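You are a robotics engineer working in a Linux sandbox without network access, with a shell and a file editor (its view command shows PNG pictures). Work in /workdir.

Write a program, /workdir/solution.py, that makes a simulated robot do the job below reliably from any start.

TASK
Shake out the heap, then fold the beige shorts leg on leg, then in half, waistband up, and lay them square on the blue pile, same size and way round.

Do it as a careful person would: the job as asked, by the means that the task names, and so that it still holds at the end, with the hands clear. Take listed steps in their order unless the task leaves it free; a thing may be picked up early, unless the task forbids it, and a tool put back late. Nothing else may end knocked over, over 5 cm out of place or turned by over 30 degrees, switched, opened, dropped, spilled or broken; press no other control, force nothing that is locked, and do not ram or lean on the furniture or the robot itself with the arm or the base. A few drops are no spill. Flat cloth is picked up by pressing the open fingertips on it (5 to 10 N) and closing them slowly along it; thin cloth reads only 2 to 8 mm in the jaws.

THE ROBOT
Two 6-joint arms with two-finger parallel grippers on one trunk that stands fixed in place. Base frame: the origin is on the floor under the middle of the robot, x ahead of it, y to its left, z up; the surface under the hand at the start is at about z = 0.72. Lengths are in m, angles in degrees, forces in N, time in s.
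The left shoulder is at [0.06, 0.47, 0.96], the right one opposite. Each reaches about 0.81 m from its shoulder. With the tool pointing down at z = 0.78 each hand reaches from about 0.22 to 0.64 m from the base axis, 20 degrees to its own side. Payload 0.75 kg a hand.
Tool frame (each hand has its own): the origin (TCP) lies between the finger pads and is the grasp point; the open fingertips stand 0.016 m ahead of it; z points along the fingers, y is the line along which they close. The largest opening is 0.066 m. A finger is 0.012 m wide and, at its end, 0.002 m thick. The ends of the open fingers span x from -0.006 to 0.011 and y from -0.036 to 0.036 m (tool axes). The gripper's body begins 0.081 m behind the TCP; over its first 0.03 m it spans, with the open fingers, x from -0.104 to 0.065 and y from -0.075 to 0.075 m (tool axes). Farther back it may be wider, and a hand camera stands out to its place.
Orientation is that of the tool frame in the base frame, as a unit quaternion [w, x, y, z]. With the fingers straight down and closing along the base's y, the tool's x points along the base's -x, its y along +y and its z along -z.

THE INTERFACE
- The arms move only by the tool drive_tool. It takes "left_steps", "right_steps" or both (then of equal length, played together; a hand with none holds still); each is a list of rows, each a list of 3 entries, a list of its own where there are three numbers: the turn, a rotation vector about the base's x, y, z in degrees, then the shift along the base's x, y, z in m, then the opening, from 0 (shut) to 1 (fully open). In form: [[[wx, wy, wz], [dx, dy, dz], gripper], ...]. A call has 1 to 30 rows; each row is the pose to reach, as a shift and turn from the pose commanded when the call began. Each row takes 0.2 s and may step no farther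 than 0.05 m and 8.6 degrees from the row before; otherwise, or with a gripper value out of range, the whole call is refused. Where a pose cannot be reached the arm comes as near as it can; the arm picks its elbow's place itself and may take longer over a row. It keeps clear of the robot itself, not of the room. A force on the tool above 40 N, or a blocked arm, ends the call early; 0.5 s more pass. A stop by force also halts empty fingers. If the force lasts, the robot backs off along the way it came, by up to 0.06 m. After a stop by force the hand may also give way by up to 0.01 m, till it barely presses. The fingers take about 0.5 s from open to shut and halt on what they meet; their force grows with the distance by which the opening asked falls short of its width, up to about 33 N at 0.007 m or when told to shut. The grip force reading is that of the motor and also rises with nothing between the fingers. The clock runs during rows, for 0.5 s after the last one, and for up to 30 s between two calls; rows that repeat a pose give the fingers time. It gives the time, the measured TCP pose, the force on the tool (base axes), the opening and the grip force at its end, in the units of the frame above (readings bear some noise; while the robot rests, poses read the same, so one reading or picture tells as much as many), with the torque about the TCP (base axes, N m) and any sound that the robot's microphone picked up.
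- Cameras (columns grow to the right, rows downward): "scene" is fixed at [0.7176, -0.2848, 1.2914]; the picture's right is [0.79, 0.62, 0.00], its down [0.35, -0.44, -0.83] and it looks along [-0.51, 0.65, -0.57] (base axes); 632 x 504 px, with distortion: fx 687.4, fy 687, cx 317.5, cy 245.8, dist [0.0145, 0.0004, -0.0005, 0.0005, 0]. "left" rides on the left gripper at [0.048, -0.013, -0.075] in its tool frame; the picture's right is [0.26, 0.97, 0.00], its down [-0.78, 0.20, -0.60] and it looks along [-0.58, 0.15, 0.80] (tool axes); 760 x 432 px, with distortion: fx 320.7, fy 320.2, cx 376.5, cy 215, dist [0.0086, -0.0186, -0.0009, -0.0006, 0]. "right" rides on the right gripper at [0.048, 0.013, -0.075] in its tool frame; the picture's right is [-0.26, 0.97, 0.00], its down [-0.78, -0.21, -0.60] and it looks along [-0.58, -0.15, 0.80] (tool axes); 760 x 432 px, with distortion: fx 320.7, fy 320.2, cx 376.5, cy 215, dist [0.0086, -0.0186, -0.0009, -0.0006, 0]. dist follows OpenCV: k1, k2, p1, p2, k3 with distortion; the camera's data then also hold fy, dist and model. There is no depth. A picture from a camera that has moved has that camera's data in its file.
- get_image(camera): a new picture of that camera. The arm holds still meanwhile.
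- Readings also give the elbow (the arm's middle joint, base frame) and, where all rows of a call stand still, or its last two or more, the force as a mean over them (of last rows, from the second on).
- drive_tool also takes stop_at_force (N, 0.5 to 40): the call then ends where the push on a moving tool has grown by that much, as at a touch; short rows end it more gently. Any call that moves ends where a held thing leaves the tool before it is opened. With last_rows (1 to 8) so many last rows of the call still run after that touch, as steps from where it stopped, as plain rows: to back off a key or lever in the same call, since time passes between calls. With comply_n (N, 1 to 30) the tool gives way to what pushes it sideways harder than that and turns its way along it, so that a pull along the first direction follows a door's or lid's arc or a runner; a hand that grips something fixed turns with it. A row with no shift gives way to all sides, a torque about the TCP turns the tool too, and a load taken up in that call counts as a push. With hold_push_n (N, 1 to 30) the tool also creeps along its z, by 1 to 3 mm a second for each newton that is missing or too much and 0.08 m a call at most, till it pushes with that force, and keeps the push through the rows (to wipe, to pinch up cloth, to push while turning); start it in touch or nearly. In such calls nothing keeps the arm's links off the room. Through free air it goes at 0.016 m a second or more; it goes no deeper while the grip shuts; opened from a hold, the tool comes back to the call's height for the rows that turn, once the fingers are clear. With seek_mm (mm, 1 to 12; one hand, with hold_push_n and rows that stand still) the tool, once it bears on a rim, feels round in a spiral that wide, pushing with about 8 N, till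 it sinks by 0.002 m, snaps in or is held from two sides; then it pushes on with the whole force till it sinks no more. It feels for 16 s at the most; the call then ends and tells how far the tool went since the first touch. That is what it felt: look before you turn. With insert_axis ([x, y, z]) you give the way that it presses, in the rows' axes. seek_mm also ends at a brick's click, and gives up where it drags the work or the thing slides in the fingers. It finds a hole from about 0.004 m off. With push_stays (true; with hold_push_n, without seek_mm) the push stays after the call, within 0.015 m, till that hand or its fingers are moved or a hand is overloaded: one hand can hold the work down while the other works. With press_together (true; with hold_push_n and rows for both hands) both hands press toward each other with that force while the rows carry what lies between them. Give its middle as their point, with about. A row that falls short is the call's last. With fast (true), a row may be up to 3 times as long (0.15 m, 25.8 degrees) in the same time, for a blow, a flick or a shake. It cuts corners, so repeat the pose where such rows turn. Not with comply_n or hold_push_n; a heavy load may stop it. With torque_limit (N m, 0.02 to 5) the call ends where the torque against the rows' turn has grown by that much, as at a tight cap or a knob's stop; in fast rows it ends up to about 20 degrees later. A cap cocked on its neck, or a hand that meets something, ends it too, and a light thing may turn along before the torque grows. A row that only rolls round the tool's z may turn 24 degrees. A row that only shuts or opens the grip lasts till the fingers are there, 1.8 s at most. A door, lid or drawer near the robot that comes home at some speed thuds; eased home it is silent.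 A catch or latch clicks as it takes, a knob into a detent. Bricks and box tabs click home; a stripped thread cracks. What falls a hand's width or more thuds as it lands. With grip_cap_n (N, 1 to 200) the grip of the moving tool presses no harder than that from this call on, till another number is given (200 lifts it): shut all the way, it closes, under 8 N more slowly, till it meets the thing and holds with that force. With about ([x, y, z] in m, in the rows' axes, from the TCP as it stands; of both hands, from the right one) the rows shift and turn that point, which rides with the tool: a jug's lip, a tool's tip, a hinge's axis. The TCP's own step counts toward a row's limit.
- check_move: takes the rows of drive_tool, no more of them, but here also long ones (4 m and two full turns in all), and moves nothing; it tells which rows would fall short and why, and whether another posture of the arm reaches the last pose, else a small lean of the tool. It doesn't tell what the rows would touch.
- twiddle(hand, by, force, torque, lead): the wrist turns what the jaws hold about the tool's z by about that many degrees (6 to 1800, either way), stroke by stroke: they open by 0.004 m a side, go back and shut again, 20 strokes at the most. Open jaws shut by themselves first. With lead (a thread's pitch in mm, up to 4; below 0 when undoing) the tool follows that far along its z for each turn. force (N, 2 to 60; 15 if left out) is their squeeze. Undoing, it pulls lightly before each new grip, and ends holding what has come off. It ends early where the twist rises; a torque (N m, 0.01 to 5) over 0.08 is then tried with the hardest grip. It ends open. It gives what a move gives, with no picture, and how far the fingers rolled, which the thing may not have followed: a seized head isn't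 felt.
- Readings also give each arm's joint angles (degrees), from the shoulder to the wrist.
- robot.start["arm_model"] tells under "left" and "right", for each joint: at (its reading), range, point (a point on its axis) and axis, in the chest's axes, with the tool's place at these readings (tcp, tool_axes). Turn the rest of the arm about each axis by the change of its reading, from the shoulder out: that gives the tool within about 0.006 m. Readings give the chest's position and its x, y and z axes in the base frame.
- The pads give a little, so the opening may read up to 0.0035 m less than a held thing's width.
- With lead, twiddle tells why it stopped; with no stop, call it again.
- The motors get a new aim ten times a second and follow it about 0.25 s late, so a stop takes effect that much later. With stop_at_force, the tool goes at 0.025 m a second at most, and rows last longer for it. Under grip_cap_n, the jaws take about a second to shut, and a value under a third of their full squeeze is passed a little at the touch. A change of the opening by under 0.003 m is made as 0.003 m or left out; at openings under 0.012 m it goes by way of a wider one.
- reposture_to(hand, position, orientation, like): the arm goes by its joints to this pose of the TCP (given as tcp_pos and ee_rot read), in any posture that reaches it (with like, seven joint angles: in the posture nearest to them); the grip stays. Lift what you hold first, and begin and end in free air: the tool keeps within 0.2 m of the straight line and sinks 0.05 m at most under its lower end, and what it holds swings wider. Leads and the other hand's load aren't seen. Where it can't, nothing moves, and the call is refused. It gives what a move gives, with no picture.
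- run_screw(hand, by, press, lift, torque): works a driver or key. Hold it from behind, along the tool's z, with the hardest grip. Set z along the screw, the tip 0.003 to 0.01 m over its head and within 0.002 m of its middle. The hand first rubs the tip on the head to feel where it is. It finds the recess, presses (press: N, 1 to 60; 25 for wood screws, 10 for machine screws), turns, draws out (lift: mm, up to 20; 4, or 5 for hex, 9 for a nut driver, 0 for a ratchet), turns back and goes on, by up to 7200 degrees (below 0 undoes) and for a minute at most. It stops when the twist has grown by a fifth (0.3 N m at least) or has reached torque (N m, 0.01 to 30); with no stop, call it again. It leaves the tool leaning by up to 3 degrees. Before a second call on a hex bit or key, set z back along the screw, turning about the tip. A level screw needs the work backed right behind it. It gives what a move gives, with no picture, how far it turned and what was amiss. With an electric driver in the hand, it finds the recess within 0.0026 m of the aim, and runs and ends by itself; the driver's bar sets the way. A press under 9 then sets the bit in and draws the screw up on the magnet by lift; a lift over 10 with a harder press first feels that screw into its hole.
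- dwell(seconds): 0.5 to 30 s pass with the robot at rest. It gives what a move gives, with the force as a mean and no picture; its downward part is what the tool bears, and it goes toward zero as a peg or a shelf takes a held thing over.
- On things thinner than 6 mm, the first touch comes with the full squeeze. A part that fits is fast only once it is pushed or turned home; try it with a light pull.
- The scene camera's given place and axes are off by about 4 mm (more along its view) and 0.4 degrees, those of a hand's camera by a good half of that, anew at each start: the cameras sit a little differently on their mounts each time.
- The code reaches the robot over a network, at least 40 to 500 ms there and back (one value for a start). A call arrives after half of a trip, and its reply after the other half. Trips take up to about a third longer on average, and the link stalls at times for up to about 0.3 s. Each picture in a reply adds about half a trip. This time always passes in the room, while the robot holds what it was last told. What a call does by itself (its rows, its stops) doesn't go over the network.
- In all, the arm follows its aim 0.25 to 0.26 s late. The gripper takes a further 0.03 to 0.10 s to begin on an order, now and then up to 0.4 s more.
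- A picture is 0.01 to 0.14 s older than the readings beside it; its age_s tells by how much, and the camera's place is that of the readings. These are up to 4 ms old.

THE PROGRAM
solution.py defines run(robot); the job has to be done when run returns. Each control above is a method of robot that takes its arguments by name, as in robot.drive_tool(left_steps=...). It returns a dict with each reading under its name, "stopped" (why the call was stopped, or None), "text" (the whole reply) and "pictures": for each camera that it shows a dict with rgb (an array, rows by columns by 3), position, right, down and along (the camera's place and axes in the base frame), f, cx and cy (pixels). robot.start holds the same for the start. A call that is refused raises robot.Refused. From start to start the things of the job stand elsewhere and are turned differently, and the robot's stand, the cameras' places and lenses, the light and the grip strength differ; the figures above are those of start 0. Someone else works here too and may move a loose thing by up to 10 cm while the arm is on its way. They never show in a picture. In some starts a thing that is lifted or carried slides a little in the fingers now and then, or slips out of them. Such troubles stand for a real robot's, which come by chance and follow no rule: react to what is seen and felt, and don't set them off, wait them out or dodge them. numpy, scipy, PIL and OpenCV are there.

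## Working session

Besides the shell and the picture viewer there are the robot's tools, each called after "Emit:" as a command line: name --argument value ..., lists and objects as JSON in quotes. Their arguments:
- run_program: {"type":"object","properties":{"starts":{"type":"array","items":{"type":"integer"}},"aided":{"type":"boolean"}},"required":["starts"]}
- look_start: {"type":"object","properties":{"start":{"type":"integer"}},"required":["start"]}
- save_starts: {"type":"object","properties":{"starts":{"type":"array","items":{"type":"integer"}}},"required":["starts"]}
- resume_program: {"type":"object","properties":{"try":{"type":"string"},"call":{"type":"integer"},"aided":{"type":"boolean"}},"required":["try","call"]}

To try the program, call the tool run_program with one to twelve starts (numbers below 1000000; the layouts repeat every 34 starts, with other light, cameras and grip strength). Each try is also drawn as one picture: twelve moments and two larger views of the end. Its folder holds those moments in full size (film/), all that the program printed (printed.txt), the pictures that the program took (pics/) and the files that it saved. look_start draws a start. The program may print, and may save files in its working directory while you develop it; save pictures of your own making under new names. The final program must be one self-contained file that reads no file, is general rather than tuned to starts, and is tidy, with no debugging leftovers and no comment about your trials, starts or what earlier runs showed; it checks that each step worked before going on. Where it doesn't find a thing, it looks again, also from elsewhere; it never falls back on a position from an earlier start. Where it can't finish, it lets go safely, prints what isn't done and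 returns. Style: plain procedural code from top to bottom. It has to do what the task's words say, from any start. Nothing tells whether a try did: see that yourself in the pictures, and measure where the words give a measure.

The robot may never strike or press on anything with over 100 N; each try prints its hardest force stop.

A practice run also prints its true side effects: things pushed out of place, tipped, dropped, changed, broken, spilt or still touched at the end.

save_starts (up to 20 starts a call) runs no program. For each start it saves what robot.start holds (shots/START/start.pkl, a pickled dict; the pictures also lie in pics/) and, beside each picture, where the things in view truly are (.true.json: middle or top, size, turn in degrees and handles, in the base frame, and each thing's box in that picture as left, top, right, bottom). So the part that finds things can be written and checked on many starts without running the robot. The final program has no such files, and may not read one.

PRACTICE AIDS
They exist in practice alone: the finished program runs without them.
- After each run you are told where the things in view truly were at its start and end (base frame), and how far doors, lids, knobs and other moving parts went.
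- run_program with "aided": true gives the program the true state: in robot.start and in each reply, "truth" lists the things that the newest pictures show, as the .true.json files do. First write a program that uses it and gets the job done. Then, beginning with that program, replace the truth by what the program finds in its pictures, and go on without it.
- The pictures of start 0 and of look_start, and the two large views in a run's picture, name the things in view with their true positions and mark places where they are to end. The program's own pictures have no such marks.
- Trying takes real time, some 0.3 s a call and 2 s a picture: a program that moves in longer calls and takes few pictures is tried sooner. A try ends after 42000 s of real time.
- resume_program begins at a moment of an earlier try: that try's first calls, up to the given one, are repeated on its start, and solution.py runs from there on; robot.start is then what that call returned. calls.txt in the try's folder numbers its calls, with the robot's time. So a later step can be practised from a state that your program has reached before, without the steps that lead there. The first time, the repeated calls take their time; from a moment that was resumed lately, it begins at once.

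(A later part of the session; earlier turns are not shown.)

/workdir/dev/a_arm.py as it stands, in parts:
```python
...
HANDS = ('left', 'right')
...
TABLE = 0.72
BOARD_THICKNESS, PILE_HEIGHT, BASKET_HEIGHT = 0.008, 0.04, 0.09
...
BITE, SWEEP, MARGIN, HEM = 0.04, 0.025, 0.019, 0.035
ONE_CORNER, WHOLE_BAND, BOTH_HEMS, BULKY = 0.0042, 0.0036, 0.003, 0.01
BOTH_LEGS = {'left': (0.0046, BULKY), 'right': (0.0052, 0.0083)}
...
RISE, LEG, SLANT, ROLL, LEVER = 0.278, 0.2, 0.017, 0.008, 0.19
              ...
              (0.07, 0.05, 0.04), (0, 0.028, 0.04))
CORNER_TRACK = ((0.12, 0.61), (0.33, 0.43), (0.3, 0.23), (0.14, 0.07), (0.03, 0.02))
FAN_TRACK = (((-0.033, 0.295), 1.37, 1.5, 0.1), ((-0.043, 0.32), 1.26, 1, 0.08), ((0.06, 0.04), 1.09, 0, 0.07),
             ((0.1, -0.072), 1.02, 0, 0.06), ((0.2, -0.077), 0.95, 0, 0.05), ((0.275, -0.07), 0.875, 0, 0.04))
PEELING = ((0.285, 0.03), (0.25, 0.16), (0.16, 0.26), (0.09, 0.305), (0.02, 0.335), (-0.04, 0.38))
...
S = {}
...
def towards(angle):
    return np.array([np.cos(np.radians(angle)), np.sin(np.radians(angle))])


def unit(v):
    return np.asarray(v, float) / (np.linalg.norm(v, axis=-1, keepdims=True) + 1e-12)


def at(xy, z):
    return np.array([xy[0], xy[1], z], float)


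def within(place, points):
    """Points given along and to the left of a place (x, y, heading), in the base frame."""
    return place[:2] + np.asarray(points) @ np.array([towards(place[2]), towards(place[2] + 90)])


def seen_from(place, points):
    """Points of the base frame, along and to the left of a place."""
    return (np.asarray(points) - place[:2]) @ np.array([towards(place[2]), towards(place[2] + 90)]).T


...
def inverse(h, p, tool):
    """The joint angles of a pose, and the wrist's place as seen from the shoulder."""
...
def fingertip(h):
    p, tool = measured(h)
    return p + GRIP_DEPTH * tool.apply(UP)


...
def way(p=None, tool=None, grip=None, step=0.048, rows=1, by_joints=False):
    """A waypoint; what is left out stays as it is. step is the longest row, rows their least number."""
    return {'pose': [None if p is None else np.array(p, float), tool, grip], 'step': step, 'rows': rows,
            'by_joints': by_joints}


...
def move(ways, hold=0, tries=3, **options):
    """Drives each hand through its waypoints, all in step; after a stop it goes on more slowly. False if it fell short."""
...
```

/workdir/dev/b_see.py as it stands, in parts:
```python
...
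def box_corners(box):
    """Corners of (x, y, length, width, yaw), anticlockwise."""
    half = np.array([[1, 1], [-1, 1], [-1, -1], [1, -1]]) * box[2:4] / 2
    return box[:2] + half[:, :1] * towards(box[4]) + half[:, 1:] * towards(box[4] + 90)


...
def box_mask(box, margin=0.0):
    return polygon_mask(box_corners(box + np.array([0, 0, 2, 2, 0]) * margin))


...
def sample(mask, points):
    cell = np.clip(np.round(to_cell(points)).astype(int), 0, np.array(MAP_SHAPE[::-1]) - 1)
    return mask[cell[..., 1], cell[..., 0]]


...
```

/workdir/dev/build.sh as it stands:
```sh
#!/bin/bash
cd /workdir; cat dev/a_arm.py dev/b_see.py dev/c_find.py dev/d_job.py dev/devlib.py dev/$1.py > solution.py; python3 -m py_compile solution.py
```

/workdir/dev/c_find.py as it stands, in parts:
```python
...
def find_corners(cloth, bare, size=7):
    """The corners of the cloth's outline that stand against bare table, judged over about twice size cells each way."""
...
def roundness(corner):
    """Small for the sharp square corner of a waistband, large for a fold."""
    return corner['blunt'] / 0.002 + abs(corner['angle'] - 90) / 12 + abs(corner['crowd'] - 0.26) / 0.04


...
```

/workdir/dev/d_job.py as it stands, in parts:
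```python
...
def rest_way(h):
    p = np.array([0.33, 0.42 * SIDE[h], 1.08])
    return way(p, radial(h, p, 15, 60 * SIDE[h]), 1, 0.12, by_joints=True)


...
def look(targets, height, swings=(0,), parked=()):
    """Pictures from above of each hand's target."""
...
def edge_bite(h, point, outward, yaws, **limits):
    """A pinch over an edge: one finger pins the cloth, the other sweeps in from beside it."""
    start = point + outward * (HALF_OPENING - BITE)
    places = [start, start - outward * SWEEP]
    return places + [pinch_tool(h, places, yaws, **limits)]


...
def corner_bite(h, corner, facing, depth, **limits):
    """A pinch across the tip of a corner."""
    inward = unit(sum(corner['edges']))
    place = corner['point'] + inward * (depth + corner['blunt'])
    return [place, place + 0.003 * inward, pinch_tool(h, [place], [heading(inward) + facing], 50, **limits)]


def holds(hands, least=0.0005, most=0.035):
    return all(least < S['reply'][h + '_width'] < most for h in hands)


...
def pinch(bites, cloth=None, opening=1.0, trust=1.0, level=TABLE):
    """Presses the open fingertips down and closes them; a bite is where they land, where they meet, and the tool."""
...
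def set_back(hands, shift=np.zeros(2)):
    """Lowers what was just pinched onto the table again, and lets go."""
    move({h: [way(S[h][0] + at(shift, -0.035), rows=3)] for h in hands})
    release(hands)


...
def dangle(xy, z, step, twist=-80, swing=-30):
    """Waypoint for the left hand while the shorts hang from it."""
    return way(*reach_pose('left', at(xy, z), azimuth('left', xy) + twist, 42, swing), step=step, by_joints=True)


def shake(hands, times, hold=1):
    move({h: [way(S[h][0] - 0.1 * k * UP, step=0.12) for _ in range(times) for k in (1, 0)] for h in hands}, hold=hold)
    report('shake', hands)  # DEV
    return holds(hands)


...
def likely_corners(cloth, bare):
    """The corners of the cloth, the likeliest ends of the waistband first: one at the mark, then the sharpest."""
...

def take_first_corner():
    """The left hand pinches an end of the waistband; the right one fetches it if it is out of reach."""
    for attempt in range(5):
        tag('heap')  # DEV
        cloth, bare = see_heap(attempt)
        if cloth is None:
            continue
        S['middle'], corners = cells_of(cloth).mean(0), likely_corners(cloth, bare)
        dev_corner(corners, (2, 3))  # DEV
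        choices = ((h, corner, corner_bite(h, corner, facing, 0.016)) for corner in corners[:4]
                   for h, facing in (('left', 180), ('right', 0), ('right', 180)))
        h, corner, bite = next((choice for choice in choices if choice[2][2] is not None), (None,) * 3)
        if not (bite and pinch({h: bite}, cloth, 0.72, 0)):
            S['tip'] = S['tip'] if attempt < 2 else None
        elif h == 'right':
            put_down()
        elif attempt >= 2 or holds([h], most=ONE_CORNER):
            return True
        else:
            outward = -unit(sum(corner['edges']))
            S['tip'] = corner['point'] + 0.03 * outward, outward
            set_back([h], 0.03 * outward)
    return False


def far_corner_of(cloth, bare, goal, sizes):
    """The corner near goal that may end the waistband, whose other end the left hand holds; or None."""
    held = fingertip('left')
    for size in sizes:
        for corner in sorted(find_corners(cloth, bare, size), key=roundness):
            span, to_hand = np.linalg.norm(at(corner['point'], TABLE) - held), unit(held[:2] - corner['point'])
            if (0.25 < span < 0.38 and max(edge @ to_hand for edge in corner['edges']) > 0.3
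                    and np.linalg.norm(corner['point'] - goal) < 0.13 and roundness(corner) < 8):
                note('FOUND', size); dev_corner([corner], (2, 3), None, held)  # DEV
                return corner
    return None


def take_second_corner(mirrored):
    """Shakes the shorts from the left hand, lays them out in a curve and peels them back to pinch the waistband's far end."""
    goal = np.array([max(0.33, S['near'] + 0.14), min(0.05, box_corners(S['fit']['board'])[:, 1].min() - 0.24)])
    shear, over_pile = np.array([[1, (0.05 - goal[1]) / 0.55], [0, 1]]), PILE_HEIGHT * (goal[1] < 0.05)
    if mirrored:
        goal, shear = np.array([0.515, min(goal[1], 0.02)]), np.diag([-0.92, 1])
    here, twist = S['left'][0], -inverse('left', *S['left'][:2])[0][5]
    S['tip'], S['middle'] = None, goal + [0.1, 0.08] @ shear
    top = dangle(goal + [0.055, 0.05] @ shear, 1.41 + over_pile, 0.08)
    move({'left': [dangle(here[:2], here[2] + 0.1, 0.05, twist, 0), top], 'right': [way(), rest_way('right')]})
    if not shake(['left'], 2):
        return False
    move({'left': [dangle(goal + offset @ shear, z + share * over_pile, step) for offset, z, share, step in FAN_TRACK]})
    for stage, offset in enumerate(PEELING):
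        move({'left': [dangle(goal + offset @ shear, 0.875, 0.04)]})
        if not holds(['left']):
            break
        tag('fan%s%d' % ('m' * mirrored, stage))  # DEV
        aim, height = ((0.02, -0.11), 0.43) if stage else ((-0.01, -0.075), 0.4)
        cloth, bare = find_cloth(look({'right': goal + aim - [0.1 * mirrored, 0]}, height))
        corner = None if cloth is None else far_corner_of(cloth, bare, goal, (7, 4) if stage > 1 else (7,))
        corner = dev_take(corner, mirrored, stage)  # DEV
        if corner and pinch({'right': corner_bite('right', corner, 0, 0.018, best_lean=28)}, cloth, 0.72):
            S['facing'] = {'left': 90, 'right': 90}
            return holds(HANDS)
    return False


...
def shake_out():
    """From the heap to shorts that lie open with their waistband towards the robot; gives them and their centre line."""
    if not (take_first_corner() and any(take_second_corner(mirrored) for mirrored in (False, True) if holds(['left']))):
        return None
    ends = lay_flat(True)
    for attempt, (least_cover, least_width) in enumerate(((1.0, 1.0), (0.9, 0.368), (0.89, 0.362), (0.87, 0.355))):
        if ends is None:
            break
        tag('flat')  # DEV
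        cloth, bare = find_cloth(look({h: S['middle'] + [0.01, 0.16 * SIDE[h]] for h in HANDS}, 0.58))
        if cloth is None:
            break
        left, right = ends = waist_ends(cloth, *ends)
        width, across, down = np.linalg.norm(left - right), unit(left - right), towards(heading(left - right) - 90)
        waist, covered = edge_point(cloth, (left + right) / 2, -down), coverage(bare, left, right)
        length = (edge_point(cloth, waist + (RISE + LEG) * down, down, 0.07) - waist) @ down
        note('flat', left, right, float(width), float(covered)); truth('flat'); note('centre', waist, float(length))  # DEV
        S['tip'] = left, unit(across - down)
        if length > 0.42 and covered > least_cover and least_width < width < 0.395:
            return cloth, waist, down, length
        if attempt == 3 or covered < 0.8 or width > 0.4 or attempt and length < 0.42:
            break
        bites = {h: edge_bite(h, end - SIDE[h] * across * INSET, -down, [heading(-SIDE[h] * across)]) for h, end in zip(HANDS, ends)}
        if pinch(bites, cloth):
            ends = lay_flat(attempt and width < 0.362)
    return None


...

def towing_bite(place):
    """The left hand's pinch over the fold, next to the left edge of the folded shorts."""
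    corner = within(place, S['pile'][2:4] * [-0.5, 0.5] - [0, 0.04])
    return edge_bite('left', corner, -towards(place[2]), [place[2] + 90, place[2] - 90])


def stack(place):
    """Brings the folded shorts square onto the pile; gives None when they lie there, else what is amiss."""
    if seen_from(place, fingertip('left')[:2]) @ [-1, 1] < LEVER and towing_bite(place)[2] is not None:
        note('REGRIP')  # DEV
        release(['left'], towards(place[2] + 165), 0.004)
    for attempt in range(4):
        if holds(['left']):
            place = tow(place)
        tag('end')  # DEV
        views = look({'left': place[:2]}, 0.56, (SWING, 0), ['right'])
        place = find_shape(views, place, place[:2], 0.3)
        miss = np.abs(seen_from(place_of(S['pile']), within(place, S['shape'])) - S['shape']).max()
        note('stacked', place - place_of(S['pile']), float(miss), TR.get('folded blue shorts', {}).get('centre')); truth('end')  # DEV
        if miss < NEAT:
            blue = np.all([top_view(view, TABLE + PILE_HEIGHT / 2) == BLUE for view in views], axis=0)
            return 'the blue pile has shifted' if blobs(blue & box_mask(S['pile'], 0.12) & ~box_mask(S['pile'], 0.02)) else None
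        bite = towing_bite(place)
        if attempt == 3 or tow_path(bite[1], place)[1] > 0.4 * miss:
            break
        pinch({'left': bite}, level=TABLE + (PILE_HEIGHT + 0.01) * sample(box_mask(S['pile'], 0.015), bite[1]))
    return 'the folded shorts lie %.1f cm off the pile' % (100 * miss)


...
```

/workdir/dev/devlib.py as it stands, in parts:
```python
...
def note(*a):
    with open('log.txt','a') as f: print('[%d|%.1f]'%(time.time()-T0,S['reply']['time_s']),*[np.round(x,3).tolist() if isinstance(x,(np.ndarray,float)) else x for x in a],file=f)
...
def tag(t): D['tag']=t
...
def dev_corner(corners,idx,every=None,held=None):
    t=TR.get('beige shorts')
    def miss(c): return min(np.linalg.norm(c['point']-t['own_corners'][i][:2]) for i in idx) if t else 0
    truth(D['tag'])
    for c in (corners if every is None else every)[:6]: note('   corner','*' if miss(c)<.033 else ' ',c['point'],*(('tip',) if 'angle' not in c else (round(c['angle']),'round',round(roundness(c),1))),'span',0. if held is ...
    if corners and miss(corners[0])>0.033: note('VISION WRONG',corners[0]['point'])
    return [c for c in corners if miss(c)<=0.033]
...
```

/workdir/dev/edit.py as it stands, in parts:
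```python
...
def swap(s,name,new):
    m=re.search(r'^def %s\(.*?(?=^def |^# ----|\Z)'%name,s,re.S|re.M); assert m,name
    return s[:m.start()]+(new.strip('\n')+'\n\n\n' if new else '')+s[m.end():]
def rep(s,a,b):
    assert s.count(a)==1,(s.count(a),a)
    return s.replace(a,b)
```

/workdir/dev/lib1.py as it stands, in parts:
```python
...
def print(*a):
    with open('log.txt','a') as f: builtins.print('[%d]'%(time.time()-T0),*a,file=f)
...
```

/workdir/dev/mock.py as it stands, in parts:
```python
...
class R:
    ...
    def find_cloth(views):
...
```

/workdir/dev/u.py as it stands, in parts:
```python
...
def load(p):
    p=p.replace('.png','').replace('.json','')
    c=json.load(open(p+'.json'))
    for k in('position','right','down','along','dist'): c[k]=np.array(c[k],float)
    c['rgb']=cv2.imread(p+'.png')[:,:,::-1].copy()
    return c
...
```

```bash
cd /workdir; cat dev/mock.py; cat dev/e33.py; cat dev/t_size.py; df -h /workdir | tail -1; nproc
```

```text
import sys,pickle,json,numpy as np,os,time
from scipy.spatial.transform import Rotation as Rot
sys.path.insert(0,'/workdir/dev')
import lib0
from u import runlog,load
from t_arm import gap
FAULT=float(os.environ.get('FAULT',0))
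class R:
    class Refused(Exception): pass
    def __init__(s,n):
        s.start=pickle.load(open(f'/workdir/shots/{n%34}/start.pkl','rb')); s.r=dict(s.start); s.n=n; s.L=[]; import glob; d=sorted(glob.glob(f'/workdir/runs/02[5-7]_start{n}'))[-1]; s.state=pickle.load(open(d+'/state.pkl','rb')); s.log=pickle.load(open(d+'/log.pkl','rb')); s.txt=open(d+'/log.txt').read()
        s.c={h:(np.array(s.r[h+'_tcp_pos']),Rot.from_quat(np.roll(s.r[h+'_ee_rot'],-1))) for h in('left','right')}; s.t=time.time()
    def drive_tool(s,fast=False,**k):
        r=dict(s.r); n=0; T={}
        if time.time()-s.t>1.2: print('   compute',round(time.time()-s.t,1),g['D']['tag'])
        assert not (fast and 'hold_push_n' in k)
        for h in('left','right'):
            rows=k.get(h+'_steps')
            if rows is None: continue
            assert 1<=len(rows)<=30 and n in(0,len(rows)); n=len(rows)
            p0,R0=s.c[h];pp,RR=p0,R0;bad=0
            for w,d,gr in rows:
                p=p0+d;Q=Rot.from_rotvec(np.radians(w))*R0
                assert np.linalg.norm(p-pp)<=(0.15 if fast else 0.05) and np.degrees((Q*RR.inv()).magnitude())<=(25.8 if fast else 8.6)
                if not lib0.ok(h,p,Q) and not bad: print(s.n,'t',round(r['time_s'],1),g['D']['tag'],'unreach',h,p.round(3),lib0.ik(h,p,Q));bad=1
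                pp,RR=p,Q; T.setdefault(h,[]).append((p,Q))
                if 'clutter' in g['S'] and g['D']['tag'] not in('survey','basket') and not bad and not g['clears_clutter'](*g['with_errors'](h,p,Q,1)): print(s.n,'t',round(r['time_s'],1),g['D']['tag'],'clutter',h,p.round(3));bad=1
            if 'hold_push_n' in k: p=p-[0,0,0.003]
            s.c[h]=(p-[0,0,0.005*('hold_push_n' in k)],Q)
            r[h+'_tcp_pos']=p.tolist();r[h+'_ee_rot']=lib0.r2q(Q);r[h+'_width']=max(gr*0.066,(0.003 if g.get('LT')=='heap' else 0.005) if np.random.rand()>=FAULT else np.random.choice([0,0.002,0.012]))
        gs=[gap(*[T[h][i] if h in T else s.c[h] for h in('left','right')]) for i in range(n)]; gg=min(gs)
        if gg[0]<.115: i=gs.index(gg); print(s.n,'t',round(r['time_s'],1),g['D']['tag'],'gap',gg,'row',i,'/',n,'end',gs[-1][0],[(T[h][i] if h in T else s.c[h])[0].round(2) for h in('left','right')])
        if s.L: r.update({k:v for k,v in s.L[0]['reply'].items() if 'joint' in k})
        r['time_s']+=0.2*n+0.7;s.r=r;s.t=time.time();return dict(r)
    def get_image(s,camera):
        s.r['time_s']+=0.3
        return {'pictures':{camera:s.start['pictures'][camera]},'truth':[]}
def fake(g):
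    real=g['find_cloth']; rp=g['find_pile']; S=g['S']; A=np.array
    def find_cloth(views):
        t=g['LT']=g['D']['tag']
        if t=='heap':
            w=A(r.W[3][:2]) if not g['D'].get('restarts') else S['middle']+[-.1,-.05]; sg=1 if w[0]>S['middle'][0] else -1; w=w+sg*0.016*g['towards'](18)
            P=[w,w+sg*.15*g['towards'](153),w+sg*.21*g['towards'](198),w+sg*.15*g['towards'](243)]
        if t[:3]=='fan': h=g['fingertip']('left')[:2]; w=A([.44,.04]) if 'm' in t else A([.38,.06]); u=g['unit'](h-w); P=[w,w+.2*u,w+.2*u+.2*g['towards'](g['heading'](u)+90),w+.2*g['towards'](g['heading'](u)+90)] if t[-1]==os.environ.get('ST','3') and ('m' in t or not g['D'].get('block')) else [h+[0,.1],h+[0,.2],h+[.1,.2]]
        if t=='trail': sg=1 if g['fingertip']('left')[0]>g['fingertip']('right')[0] else -1; P=g['within'](A([.31,0,25*sg]),A([(0,0),(.12,.1),(.3,.1),(.3,-.1),(.12,-.1)])+[np.random.choice([.02,.06,.15]),0])
        D=A([(-.278,0),(0,0),(.2,.04),(.2,.305),(0,.28),(-.278,.185)]); F=np.r_[D[1:],(D*[1,-1])[:0:-1]]
        if t=='flat': a,b=g['ENDS']; g['FP']=np.r_[(a+b)/2,g['heading'](a-b)-90]; P=g['within'](g['FP'],F+[.278,0])
        if t[:3]=='gap': F[[1,-1],1]=0; P=g['within'](g['FP'],F+[.14-.035*int(t[3]),0])
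        if t=='doubled': P=g['within'](g['doubled_place'](),g['DOUBLED'])
        if t=='folded': P=g['within'](g['folded_place'](),[[0,0],[.275,0],[.275,-.18],[.21,-.2],[.21,-.31],[0,-.27]])
        m=g['polygon_mask'](A(P)); return m,~m
    def survey():
        S.update(r.state); S['fit']['left'][:]=0; S['fit']['right'][:]=0
        r.W=[e for e in r.log if e['tag']=='survey'][-1]['truth']['beige shorts']['own_corners']; S['middle']=np.mean(r.W,0)[:2]
        import re; S['basket']=A(eval(re.search(r'survey \S+ (\[.*?\]|None)',r.txt).group(1))); S['clutter']=g['box_mask'](S['basket'],0.008); return True
    g['survey']=survey
    g['find_cloth']=find_cloth; g['cloth_shift']=lambda *a:np.zeros(2); g['find_pile']=lambda v:rp(v) if g['D']['tag']=='survey' else g['box_mask'](S['pile'])
    rb=g['basket_evidence']; g['basket_evidence']=lambda v:rb(v) if g['D']['tag']=='survey' else np.float32(g['box_mask'](S['basket']))*2-1
    tv=g['top_view']; g['top_view']=lambda v,z,l='kind':np.where(g['box_mask'](S['pile']),3,1) if g['D']['tag']=='pile' else tv(v,z,l)
    g['settle']=lambda v:v; g['find_shape']=lambda v,gs,p,k,lifted=0:gs; g['MOCK']=1; g['misfit']=lambda *a:np.array([0.01 if g['D'].get('restarts') or g['D']['tag']!='folded' or not os.environ.get('BAD') else 0.05,0.01]); g['waist_ends']=lambda c,a,b:[(a+b)/2+k*.19*g['unit'](a-b) for k in(1,-1)]; g['find_inseam']=lambda v,p,d:p; lh=g.get('lay_by_hems'); g['lay_by_hems']=lambda:g.update(ENDS=lh()) or g['ENDS']; lf=g['lay_flat']; g['lay_flat']=lambda u:g.update(ENDS=lf(u)) or g['ENDS']
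os.makedirs('/workdir/tmp/m'+sys.argv[1],exist_ok=True); os.chdir('/workdir/tmp/m'+sys.argv[1])
for n in map(int,sys.argv[1:]):
    if os.path.exists('log.txt'): os.remove('log.txt')
    np.random.seed(n); g={};exec(compile(open('/workdir/solution.py').read(),'/workdir/solution.py','exec'),g); r=R(n); fake(g); g['run'](r); print(n,'time',round(r.r['time_s']),g['D']['tag']); os.system('grep -E "[0-9]] (place|NO LOOK|no tool|RESULT|FORCED)" log.txt | uniq -f1 | cut -c1-150')
DEV_END=700
FORCE=0
def variant(v):
    return {'FORCE':1} if v%4 else {}
class DevStop(Exception): pass
_record=record
def record(*a):
    _record(*a)
    if S['reply']['time_s']>DEV_END+60*(D['tag'] in('basket','carry','end','final')) and not globals().get('MOCK'): raise DevStop
_so=shake_out
def shake_out():
    D['restarts']=D.get('restarts',-1)+1; note('PASS',D['restarts'])
    return _so()
_pl=pinch_layers
def pinch_layers(bites,cloth,widths):
    if FORCE and len(bites)==2 and not D.get('forced'):
        D['forced']=1
        _pl({'left':bites['left']},cloth,widths)
        for o in (0.35,0.45,0.6):
            if pinch({'right':bites['right']},None,o): break
        note('FORCED',o,S['reply']['right_width']*1000)
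        return holds(HANDS)
    r=_pl(bites,cloth,widths); note('layers',r,[round(S['reply'][h+'_width']*1000,1) for h in bites]); return r
_fs=fold_and_stack
def fold_and_stack():
    r=_fs(); note('RESULT',r); return r
_run=run
def run(robot):
    try: _run(robot)
    except DevStop: print('dev stop')
from t_tow import *
from t_gap import groups
run=int(sys.argv[1]); ims=[]
for s in map(int,sys.argv[2].split(',')):
    G=groups(run,s,'pile')
    if not G or not groups(run,s,'folded'): continue
    pile=find_pile([settle(V(e)) for e in G[-1]]); S['pile']=fit_box(pile); S['goal']=S['pile'][[0,1,4]]; S['shape']=seen_from(S['goal'],outline(pile)); A=seen_from(S['goal'],box_corners(S['pile'])[1]); out=[]
    for g in (groups(run,s,'folded') if 'E' not in sys.argv else [])+groups(run,s,'end')[-1:]:
        W=[settle(V(e)) for e in g]; t=g[-1]['truth']['beige shorts']; c=np.array(t['own_corners'])[:,:2]; k=kabsch(IDEAL+A,np.array([(c[0]+c[1])/2,(c[2]+c[3])/2,t['neck'][:2]])); tg=g[0]['tag']
        if tg=='end':
            guess=S['goal']; p=find_shape(W,guess,guess[:2],.3); m=blobs(morph((cloth_evidence(W,.772)>0)&box_mask(S['pile'],.05),cv2.MORPH_OPEN,.004))[0]; q=seen_from(S['goal'],outline(m)); b=g[-1]['truth'].get('folded blue shorts'); B=np.r_[b['centre'][:2],b['yaw']+90]; Q=seen_from(B,np.array(t['corners'])[:,:2])
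            out.append('E out n,r,f,l %s true %s'%((np.r_[-q.min(0),q.max(0)]*1000-[139,155]*2).round().astype(int).tolist(),(np.r_[-Q.min(0),Q.max(0)]*1000-[139,158]*2).round().astype(int).tolist()))
        else:
            h=fingertip('left')[:2]; a=k[2]-10; guess=np.r_[within(np.r_[h,a],-A-[.033,-.02]),a]; p=find_shape(W,guess,h,1); m=find_cloth(W)[0]; ln=outline(m); ln=ln[np.linalg.norm(ln-h,axis=1)>.13]; C=np.array(t['corners'])[:,:2]
            out.append('F %s true %s fill %.2f %.2f'%((np.ptp(seen_from(p,ln),axis=0)*1000).round(),(np.linalg.norm(C-np.roll(C,1,0),axis=1)*1000).round(),m[polygon_mask(within(p,S['shape']))].mean(),polygon_mask(within(p,S['shape']))[m].mean()))
        im=rgbmap(W,.772 if tg=='end' else .732); poly(im,within(p,S['shape']),(255,0,0)); poly(im,outline(m),(255,255,0)); poly(im,np.array(t['corners'])[:,:2],(0,255,255)); im=np.pad(im,((0,200),(0,200),(0,0))); ims.append(lab(cv2.resize(pic(im,p[0]-.24,p[0]+.24,p[1]-.24,p[1]+.24),(480,480)),str(s)))
    print(s,' | '.join(out).replace(', ',','))
mont(ims,'/workdir/tmp/a.png',int(sys.argv[3]),int(sys.argv[4]))
/dev/vda        252G  5.0G   77G   7% /
2
```

```bash
cd /workdir; python3 - <<'E'
import pickle,numpy as np
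R=pickle.load(open('/workdir/tmp/fc.pkl','rb'))
for first in (True,False):
  for tag in('fan3','fan16','fan26'):
    ks=[k for r in R if r['first']==first and r['tag']==tag for k in r['cs'][7] if k['r']<8 and k['to']>.3 and .24<k['span']<.39 and np.linalg.norm(k['g'])<.14]
    ok=np.array([[*k['g'],k['span'],k['r']] for k in ks if k['miss']<.033]); bad=[np.round([*k['g'],k['span'],k['r']],2).tolist() for k in ks if k['miss']>=.033]
    if len(ok): print(first,tag,len(ok),np.percentile(ok,[0,5,50,95,100],axis=0).T.round(2).tolist())
    print('   bad',len(bad),bad[:14])
E
grep -h -A2 "FOUND" runs/034_start*/log.txt | grep corner | cut -c1-90 | head -30
```

```text
True fan3 48 [[-0.02, -0.01, 0.02, 0.06, 0.07], [-0.04, -0.04, 0.0, 0.04, 0.05], [0.25, 0.27, 0.3, 0.32, 0.34], [1.67, 1.84, 3.11, 5.93, 7.87]]
   bad 0 []
True fan16 7 [[0.05, 0.05, 0.07, 0.09, 0.09], [-0.02, -0.02, -0.0, 0.02, 0.02], [0.27, 0.27, 0.29, 0.3, 0.3], [3.93, 3.96, 5.93, 6.93, 7.11]]
   bad 0 []
True fan26 1 [[0.11, 0.11, 0.11, 0.11, 0.11], [0.01, 0.01, 0.01, 0.01, 0.01], [0.3, 0.3, 0.3, 0.3, 0.3], [4.85, 4.85, 4.85, 4.85, 4.85]]
   bad 0 []
False fan3 21 [[-0.03, -0.02, 0.05, 0.09, 0.1], [-0.1, -0.09, -0.04, 0.05, 0.06], [0.27, 0.27, 0.29, 0.32, 0.32], [2.06, 2.23, 3.88, 6.79, 7.92]]
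   bad 15 [[-0.03, 0.02, 0.35, 3.7], [0.03, -0.01, 0.28, 7.12], [0.05, -0.01, 0.27, 4.6], [0.07, -0.02, 0.27, 5.3], [0.03, -0.07, 0.3, 5.82], [0.01, 0.03, 0.28, 7.57], [0.06, -0.1, 0.3, 5.88], [0.09, -0.08, 0.26, 6.3], [0.03, -0.04, 0.29, 4.5], [0.02, -0.05, 0.31, 4.15], [0.05, -0.05, 0.28, 4.7], [0.02, -0.07, 0.32, 3.81], [0.09, -0.06, 0.26, 5.97], [-0.03, 0.13, 0.36, 6.9]]
False fan16 17 [[-0.02, -0.01, 0.08, 0.11, 0.11], [-0.07, -0.07, -0.04, 0.03, 0.03], [0.27, 0.27, 0.31, 0.32, 0.32], [2.69, 2.72, 4.61, 7.23, 7.56]]
   bad 25 [[0.13, -0.02, 0.26, 7.07], [0.07, 0.1, 0.25, 5.63], [0.09, -0.03, 0.31, 3.06], [0.11, -0.02, 0.25, 7.0], [0.13, -0.03, 0.26, 5.95], [0.12, -0.06, 0.29, 5.13], [0.13, -0.04, 0.27, 5.08], [0.05, -0.03, 0.3, 5.13], [0.05, -0.02, 0.3, 6.17], [0.06, 0.02, 0.29, 4.74], [0.01, 0.02, 0.33, 4.87], [0.07, -0.01, 0.3, 5.27], [0.09, -0.02, 0.3, 5.32], [0.03, 0.03, 0.29, 6.29]]
   bad 3 [[0.02, 0.1, 0.27, 6.2], [0.03, 0.1, 0.27, 6.23], [0.03, 0.08, 0.27, 6.66]]
[693|111.3]    corner * [0.346, 0.051] 91 round 2.2 span 0.299
[733|115.1]    corner * [0.373, 0.052] 107 round 3.8 span 0.292
[772|118.6]    corner * [0.419, 0.067] 109 round 4.1 span 0.29
[1206|153.0]    corner   [0.43, 0.058] 135 round 6.9 span 0.274
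[2167|280.1]    corner * [0.416, 0.042] 76 round 6.8 span 0.268
[379|67.5]    corner * [0.352, -0.075] 101 round 2.9 span 0.303
[503|78.3]    corner * [0.404, -0.006] 114 round 6.0 span 0.302
[1155|151.5]    corner * [0.387, -0.133] 99 round 1.5 span 0.31
[1791|226.2]    corner   [0.465, -0.132] 127 round 6.5 span 0.278
[622|76.3]    corner   [0.291, 0.051] 108 round 2.3 span 0.349
[666|79.2]    corner * [0.413, 0.039] 115 round 4.4 span 0.254
[1121|112.6]    corner   [0.395, 0.008] 92 round 4.8 span 0.278
[1916|211.5]    corner   [0.399, -0.035] 115 round 4.4 span 0.265
[490|75.1]    corner * [0.408, -0.057] 134 round 6.7 span 0.288
[539|78.9]    corner * [0.429, -0.036] 128 round 6.1 span 0.29
[909|112.0]    corner   [0.402, -0.119] 105 round 4.6 span 0.271
[1732|189.7]    corner * [0.348, -0.059] 98 round 2.1 span 0.3
[2429|318.9]    corner   [0.456, -0.171] 122 round 5.6 span 0.273
[362|63.0]    corner * [0.385, 0.054] 109 round 3.8 span 0.262
[399|66.5]    corner * [0.39, 0.05] 103 round 2.8 span 0.28
[442|70.0]    corner * [0.431, 0.046] 89 round 2.1 span 0.301
[828|104.5]    corner   [0.435, 0.027] 109 round 4.3 span 0.301
[1595|179.4]    corner * [0.386, 0.063] 106 round 3.6 span 0.274
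[2430|300.5]    corner * [0.563, -0.021] 74 round 5.9 span 0.355
[432|64.3]    corner * [0.361, 0.034] 117 round 7.0 span 0.287
[513|71.0]    corner * [0.384, 0.032] 109 round 5.5 span 0.289
[549|74.0]    corner * [0.392, 0.035] 98 round 5.0 span 0.305
[1218|143.6]    corner * [0.424, -0.004] 117 round 6.6 span 0.266
[2338|290.2]    corner   [0.465, -0.08] 133 round 6.9 span 0.274
[549|73.8]    corner * [0.386, 0.1] 110 round 4.8 span 0.324
```

```bash
cd /workdir/runs; for s in 354 369; do grep -E "survey|\] pile" 033_start$s/log.txt | cut -c1-200; grep -B3 -A16 REGRIP 033_start$s/log.txt | cut -c1-210; done
```

```text
[20|13.3] survey 0.187 [0.653, -0.242, 0.306, 0.224, 9.462] [0.408, 0.519, 0.271, 0.315, 5.711] [-0.9, 0.1, -0.3, 3.4, 0.2, -0.4] [-0.5, -0.6, 0.6, 2.9, -2.2, -1.2]
[1212|179.8] pile [0.002, 0.002, -1.0] 0.982
[1711|235.8] place [0.46, 0.34, -30.0]
[1792|241.7] folded [0.485, 0.178, -35.0] grip [-0.103, 0.08] [0.026000000536441803, 0.05400000140070915]
[1792|241.7]   TRUTH folded [[0.431, 0.129, 0.721], [0.595, 0.184, 0.721], [0.62, 0.111, 0.724], [0.58, 0.076, 0.74]] neck [0.668, 0.236, 0.745] top 0.763 open 0.28  [[0.295, 0.11, 0.728], [0.569, 0.061, 0.733]
[1792|241.7] REGRIP
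[1829|251.0] stacked [0.069, -0.337, -39.711] 0.461 [0.412, 0.513, 0.752]
[1829|251.0]   TRUTH end [[0.43, 0.13, 0.721], [0.594, 0.186, 0.721], [0.621, 0.113, 0.726], [0.581, 0.084, 0.74]] neck [0.666, 0.245, 0.746] top 0.763 open 0.29  [[0.294, 0.11, 0.728], [0.569, 0.069, 0.734], [
[1837|257.1] STOPPED stopped in row 2 (left hand): the force on the tool passed its limit at 55 N (the readings are from after the stop); the commanded pose is now the measured one  [1, 2]
[1845|258.1] low left [0.442, 0.35, 0.773] err [6, -5, 12] r [1.3, -0.3, 0.2] Fz 15.1 w 65.9 g 0.1
[1869|260.7] press left [0.441, 0.351, 0.773] err [4, -4, 25] r [1.1, -0.3, -0.1] Fz 15.5 w 65.1 g 0.0
[1889|263.0] shut left [0.455, 0.35, 0.773] err [-2, 9, -1] r [-0.5, 0.1, -1.1] Fz 10.6 w 0.0 g 22.3
[1898|264.8] lift left [0.447, 0.348, 0.801] err [-10, 8, -18] r [-2.4, 0.7, -0.7] Fz -8.6 w 0.0 g 21.9
[1906|273.6] stacked [0.071, -0.337, -39.711] 0.461 [0.412, 0.513, 0.752]
[1906|273.6]   TRUTH end [[0.43, 0.13, 0.721], [0.594, 0.186, 0.721], [0.621, 0.113, 0.726], [0.581, 0.084, 0.74]] neck [0.666, 0.245, 0.746] top 0.763 open 0.29  [[0.294, 0.11, 0.728], [0.569, 0.069, 0.734], [
[1916|279.7] STOPPED stopped in row 2 (left hand): the force on the tool passed its limit at 49 N (the readings are from after the stop); the commanded pose is now the measured one  [1, 2]
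[1928|281.0] STOPPED stopped in row 1 (left hand): the force on the tool passed its limit at 40 N (the readings are from after the stop); the commanded pose is now the measured one  [1]
[1938|282.0] low left [0.44, 0.356, 0.772] err [2, 1, 11] r [0.6, -0.1, -0.5] Fz 25.8 w 65.9 g 1.2
[1951|283.4] STOPPED stopped in row 3 (left hand): the force on the tool passed its limit at 40 N (the readings are from after the stop); the commanded pose is now the measured one  [2]
[1977|286.2] press left [0.443, 0.355, 0.774] err [2, -1, 0] r [0.6, -0.1, -0.1] Fz 10.6 w 65.7 g 0.5
[1998|288.4] shut left [0.462, 0.347, 0.774] err [1, 6, -1] r [-0.1, -0.2, -0.6] Fz 5.3 w 0.0 g 23.3
[2005|290.2] lift left [0.457, 0.342, 0.805] err [-4, 1, -14] r [-1.1, 0.4, 0.0] Fz -7.9 w 0.0 g 23.2
[18|12.2] survey 0.18 [0.554, -0.199, 0.29, 0.227, 4.899] [0.448, 0.623, 0.271, 0.31, 19.179] [-1.0, 0.3, -0.0, 3.8, 1.1, -2.3] [0.0, -0.7, 0.3, 0.9, -0.9, 1.5]
[1587|252.0] pile [0.002, 0.0, 0.0] 0.987
[2337|331.7] place [0.505, 0.415, -40.0]
[2394|337.5] folded [0.476, 0.27, -34.0] grip [-0.071, 0.097] [0.027000000700354576, 0.014000000432133675]
[2394|337.5]   TRUTH folded [[0.397, 0.124, 0.721], [0.413, 0.114, 0.733], [0.59, 0.189, 0.73], [0.56, 0.178, 0.747]] neck [0.663, 0.327, 0.751] top 0.803 open 0.29  [[0.284, 0.22, 0.74], [0.388, 0.112, 0.721],
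[2394|337.5] REGRIP
[2432|346.5] stacked [0.018, -0.349, -52.179] 0.498 [0.457, 0.618, 0.752]
[2432|346.5]   TRUTH end [[0.397, 0.124, 0.721], [0.413, 0.114, 0.732], [0.59, 0.188, 0.73], [0.561, 0.177, 0.745]] neck [0.666, 0.328, 0.748] top 0.768 open 0.32  [[0.282, 0.223, 0.734], [0.413, 0.114, 0.732],
[2435|352.3] low left [0.414, 0.445, 0.786] err [-4, 5, 25] r [1.9, -2.2, -0.4] Fz 4.4 w 65.5 g 0.1
[2452|354.3] STOPPED stopped in row 4 (left hand): the force on the tool passed its limit at 48 N (the readings are from after the stop); the commanded pose is now the measured one  [2]
[2475|357.1] press left [0.416, 0.445, 0.767] err [1, 0, 0] r [0.4, -0.2, -0.1] Fz 14.1 w 65.8 g 1.1
[2491|359.2] shut left [0.434, 0.437, 0.768] err [-1, 5, 0] r [-0.2, 0.0, -0.1] Fz 6.4 w 0.0 g 24.3
[2503|361.0] lift left [0.43, 0.433, 0.802] err [-6, 1, -10] r [-1.3, 0.6, 0.2] Fz -7.5 w 0.0 g 23.4
[2511|369.9] stacked [0.016, -0.351, -52.179] 0.499 [0.457, 0.618, 0.752]
[2511|369.9]   TRUTH end [[0.397, 0.124, 0.721], [0.413, 0.114, 0.732], [0.59, 0.188, 0.73], [0.561, 0.177, 0.744]] neck [0.667, 0.328, 0.747] top 0.763 open 0.32  [[0.282, 0.223, 0.734], [0.413, 0.114, 0.732],
[2516|375.6] low left [0.416, 0.438, 0.764] err [0, 0, 3] r [0.5, 0.1, 0.6] Fz 4.5 w 66.1 g 0.0
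[2540|378.3] press left [0.418, 0.437, 0.746] err [2, -1, -2] r [0.6, -0.2, 0.2] Fz 12.8 w 66.1 g 0.2
[2565|381.0] shut left [0.432, 0.427, 0.745] err [-4, 2, -2] r [-0.7, 0.3, -0.3] Fz 1.9 w 1.8 g 33.2
[2581|382.8] lift left [0.428, 0.426, 0.78] err [-8, 2, -11] r [-1.8, 0.8, -0.4] Fz -9.0 w 2.1 g 13.9
[2636|386.9] towed 0.001 aim [0.586, 0.471, -81.282] hand [0.581, 0.468, 0.8] seen [0.51, 0.33, -73.282] grip [-0.111, 0.107]
[2692|389.3] towed 0.001 aim [0.625, 0.573, -66.152] hand [0.627, 0.571, 0.793] seen [0.572, 0.407, -66.152] grip [-0.128, 0.117]
[2765|391.8] towed 0.001 aim [0.57, 0.672, -42.346] hand [0.572, 0.666, 0.784] seen [0.594, 0.495, -40.346] grip [-0.128, 0.116]
```

```bash
cd /workdir/dev; for f in a_arm b_see c_find d_job; do cp $f.py ${f}_034.py; done
cat > ed35.py <<'E'
from edit import *
a=open('a_arm_034.py').read(); d=open('d_job_034.py').read()
a=rep(a,"CORNER_TRACK = ((0.12, 0.61), (0.33, 0.43), (0.3, 0.23), (0.14, 0.07), (0.03, 0.02))","CORNER_TRACK = ((0.2, 0.6), (0.31, 0.42), (0.3, 0.27), (0.15, 0.1), (0.04, 0.035), (0, 0.02))")
a=rep(a,"ONE_CORNER, WHOLE_BAND, BOTH_HEMS, BULKY = 0.0042, 0.0036, 0.003, 0.01","ONE_CORNER, WHOLE_BAND, BOTH_HEMS, BULKY = {'left': 0.0042, 'right': 0.0052}, 0.0036, 0.003, 0.01")
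d=rep(d,"if (0.25 < span < 0.38 and","if (0.25 < span < 0.345 and")
d=rep(d,'''        elif attempt >= 2 or holds([h], most=ONE_CORNER):
            return True
        else:
            outward = -unit(sum(corner['edges']))
            S['tip'] = corner['point'] + 0.03 * outward, outward
            set_back([h], 0.03 * outward)
    return False
''','''        elif attempt >= 2 or holds([h], most=ONE_CORNER[h]):
            return True
        else:
            draw_out(h, corner)
    return False
''')
d=rep(d,'''def take_first_corner():''','''def draw_out(h, corner):
    """Lays a corner that was pinched together with other cloth down farther out, and marks it."""
    outward = -unit(sum(corner['edges']))
    S['tip'] = corner['point'] + 0.03 * outward, outward
    set_back([h], 0.03 * outward)


def take_first_corner():''')
d=swap(d,'take_second_corner','''
def pinch_far_corner(goal, stage):
    """The right hand looks for the waistband's far end near goal and pinches it, once more if it reads too thick."""
    aim, height = ((0.02, -0.11), 0.43) if stage else ((-0.01, -0.075), 0.4)
    S['tip'] = None
    for attempt in range(3):
        tag('fan%d' % stage)  # DEV
        cloth, bare = find_cloth(look({'right': goal + aim}, height))
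        corners = [] if cloth is None else likely_corners(cloth, bare) if S['tip'] else far_corners(cloth, bare, goal, stage > 1)
        if corners: note('FOUND'); dev_corner(corners[:1], (2, 3), None, fingertip('left'))  # DEV
        if not (corners and pinch({'right': corner_bite('right', corners[0], 0, 0.018, best_lean=28)}, cloth, 0.72)):
            break
        if attempt == 2 or holds(['right'], most=ONE_CORNER['right']):
            break
        draw_out('right', corners[0])
    S['tip'] = None
    return holds(['right'])


def take_second_corner():
    """Shakes the shorts from the left hand, lays them out in a curve and peels them back to pinch the waistband's far end."""
    goal = np.array([max(0.33, S['near'] + 0.14), min(0.05, box_corners(S['fit']['board'])[:, 1].min() - 0.24)])
    shear, over_pile = np.array([[1, (0.05 - goal[1]) / 0.55], [0, 1]]), PILE_HEIGHT * (goal[1] < 0.05)
    here, twist = S['left'][0], -inverse('left', *S['left'][:2])[0][5]
    S['tip'], S['middle'] = None, goal + [0.1, 0.08] @ shear
    top = dangle(goal + [0.055, 0.05] @ shear, 1.41 + over_pile, 0.08)
    move({'left': [dangle(here[:2], here[2] + 0.1, 0.05, twist, 0), top], 'right': [way(), rest_way('right')]})
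    if not shake(['left'], 2):
        return False
    move({'left': [dangle(goal + offset @ shear, z + share * over_pile, step) for offset, z, share, step in FAN_TRACK]})
    for stage, offset in enumerate(PEELING):
        move({'left': [dangle(goal + offset @ shear, 0.875, 0.04)]})
        if not holds(['left']):
            break
        if pinch_far_corner(goal, stage):
            S['facing'] = {'left': 90, 'right': 90}
            return holds(HANDS)
    return False
''')
d=swap(d,'far_corner_of','''
def far_corners(cloth, bare, goal, small_too):
    """The corners near goal that may end the waistband whose other end the left hand holds, the likeliest first."""
    held = fingertip('left')
    return [corner for size in (7, 4)[:1 + small_too] for corner in sorted(find_corners(cloth, bare, size), key=roundness)
            if 0.25 < np.linalg.norm(at(corner['point'], TABLE) - held) < 0.345
            and max(edge @ unit(held[:2] - corner['point']) for edge in corner['edges']) > 0.3
            and np.linalg.norm(corner['point'] - goal) < 0.13 and roundness(corner) < 8]
''')
d=rep(d,"any(take_second_corner(mirrored) for mirrored in (False, True) if holds(['left']))","any(take_second_corner() for _ in range(2) if holds(['left']))")
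d=swap(d,'towing_bite','''
def towing_bite(place):
    """The left hand's pinch over the fold, as near the left edge of the folded shorts as the pile's flank allows."""
    points = [within(place, S['pile'][2:4] * [-0.5, 0.5] - [0, inset]) for inset in (0.04, 0.06, 0.08, 0.1)]
    flank = box_mask(S['pile'], 0.04) & ~sample(box_mask(S['pile'], 0.04), place[:2])
    point = next((point for point in points if not sample(flank, point)), points[0])
    return edge_bite('left', point, -towards(place[2]), [place[2] + 90, place[2] - 90])
''')
d=rep(d,'''    if seen_from(place, fingertip('left')[:2]) @ [-1, 1] < LEVER and towing_bite(place)[2] is not None:
''','''    bite = towing_bite(place)
    lever, better = seen_from(place, [fingertip('left')[:2], bite[1]]) @ [-1, 1]
    if lever < min(LEVER, better - 0.02) and bite[2] is not None:
''')
d=rep(d,"sample(box_mask(S['pile'], 0.015), bite[1]))","sample(box_mask(S['pile'], 0.035), bite[1]))")
open('a_arm.py','w').write(a); open('d_job.py','w').write(d)
E
python3 ed35.py
cat > e35.py <<'E'
DEV_END=900
def variant(v): return {}
class DevStop(Exception): pass
_record=record
def record(*a):
    _record(*a)
    if S['reply']['time_s']>DEV_END+60*(D['tag'] in('basket','carry','end','final')) and not globals().get('MOCK'): raise DevStop
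_so=shake_out
def shake_out():
    D['restarts']=D.get('restarts',-1)+1; note('PASS',D['restarts'])
    return _so()
_pl=pinch_layers
def pinch_layers(bites,cloth,widths):
    r=_pl(bites,cloth,widths); note('layers',r,[round(S['reply'][h+'_width']*1000,1) for h in bites]); return r
_fs=fold_and_stack
def fold_and_stack():
    r=_fs(); note('RESULT',r); return r
_run=run
def run(robot):
    try: _run(robot)
    except DevStop: print('dev stop')
E
cat > clean.sh <<'E'
#!/bin/bash
cd /workdir; cat dev/a_arm.py dev/b_see.py dev/c_find.py dev/d_job.py | grep -v '# DEV$' > ${1:-solution.py}; python3 -m py_compile ${1:-solution.py}
E
chmod +x clean.sh; ./build.sh e35; cd ..; sed -i "s/(0.003 if g.get('LT')=='heap' else 0.005)/(0.003 if g.get('LT')=='heap' else 0.0055)/" dev/mock.py; python3 dev/mock.py 181 185 2>&1 | cut -c1-170 | tail -30; dev/clean.sh tmp/clean.py; python3 -m pyflakes tmp/clean.py 2>&1 | head; wc tmp/clean.py
```

```text
[0|181.1] place [0.57, 0.1, 103.0]
[1|213.5] place [0.43, 0.31, -25.0]
[2|243.6] RESULT the blue pile has shifted
[1|180.9] place [0.57, 0.11, 103.0]
[1|213.3] place [0.505, 0.385, -40.0]
[2|244.0] RESULT None
Not done: the blue pile has shifted.
181 time 264 basket
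185 time 265 basket
python3.13: No module named pyflakes
 1512  9752 74697 tmp/clean.py
```

```bash
cd /workdir; grep -n "DEV\|note(\|tag(\|report(\|dev_\|truth" tmp/clean.py | head; grep -n "mirrored\|far_corner_of" dev/*.py | grep -v "_0[0-9][0-9]\|^dev/e\|^dev/t_" | head; tail -5 solution.py; ls runs | tail -2
```

```text
    r=_fs(); note('RESULT',r); return r
_run=run
def run(robot):
    try: _run(robot)
    except DevStop: print('dev stop')
034_start398
034_start403
```

```bash
cd /workdir; dev/clean.sh; cp solution.py dev/clean_035.py; grep -c "" solution.py; awk 'length>135' solution.py | wc -l
```

```text
1512
1
```

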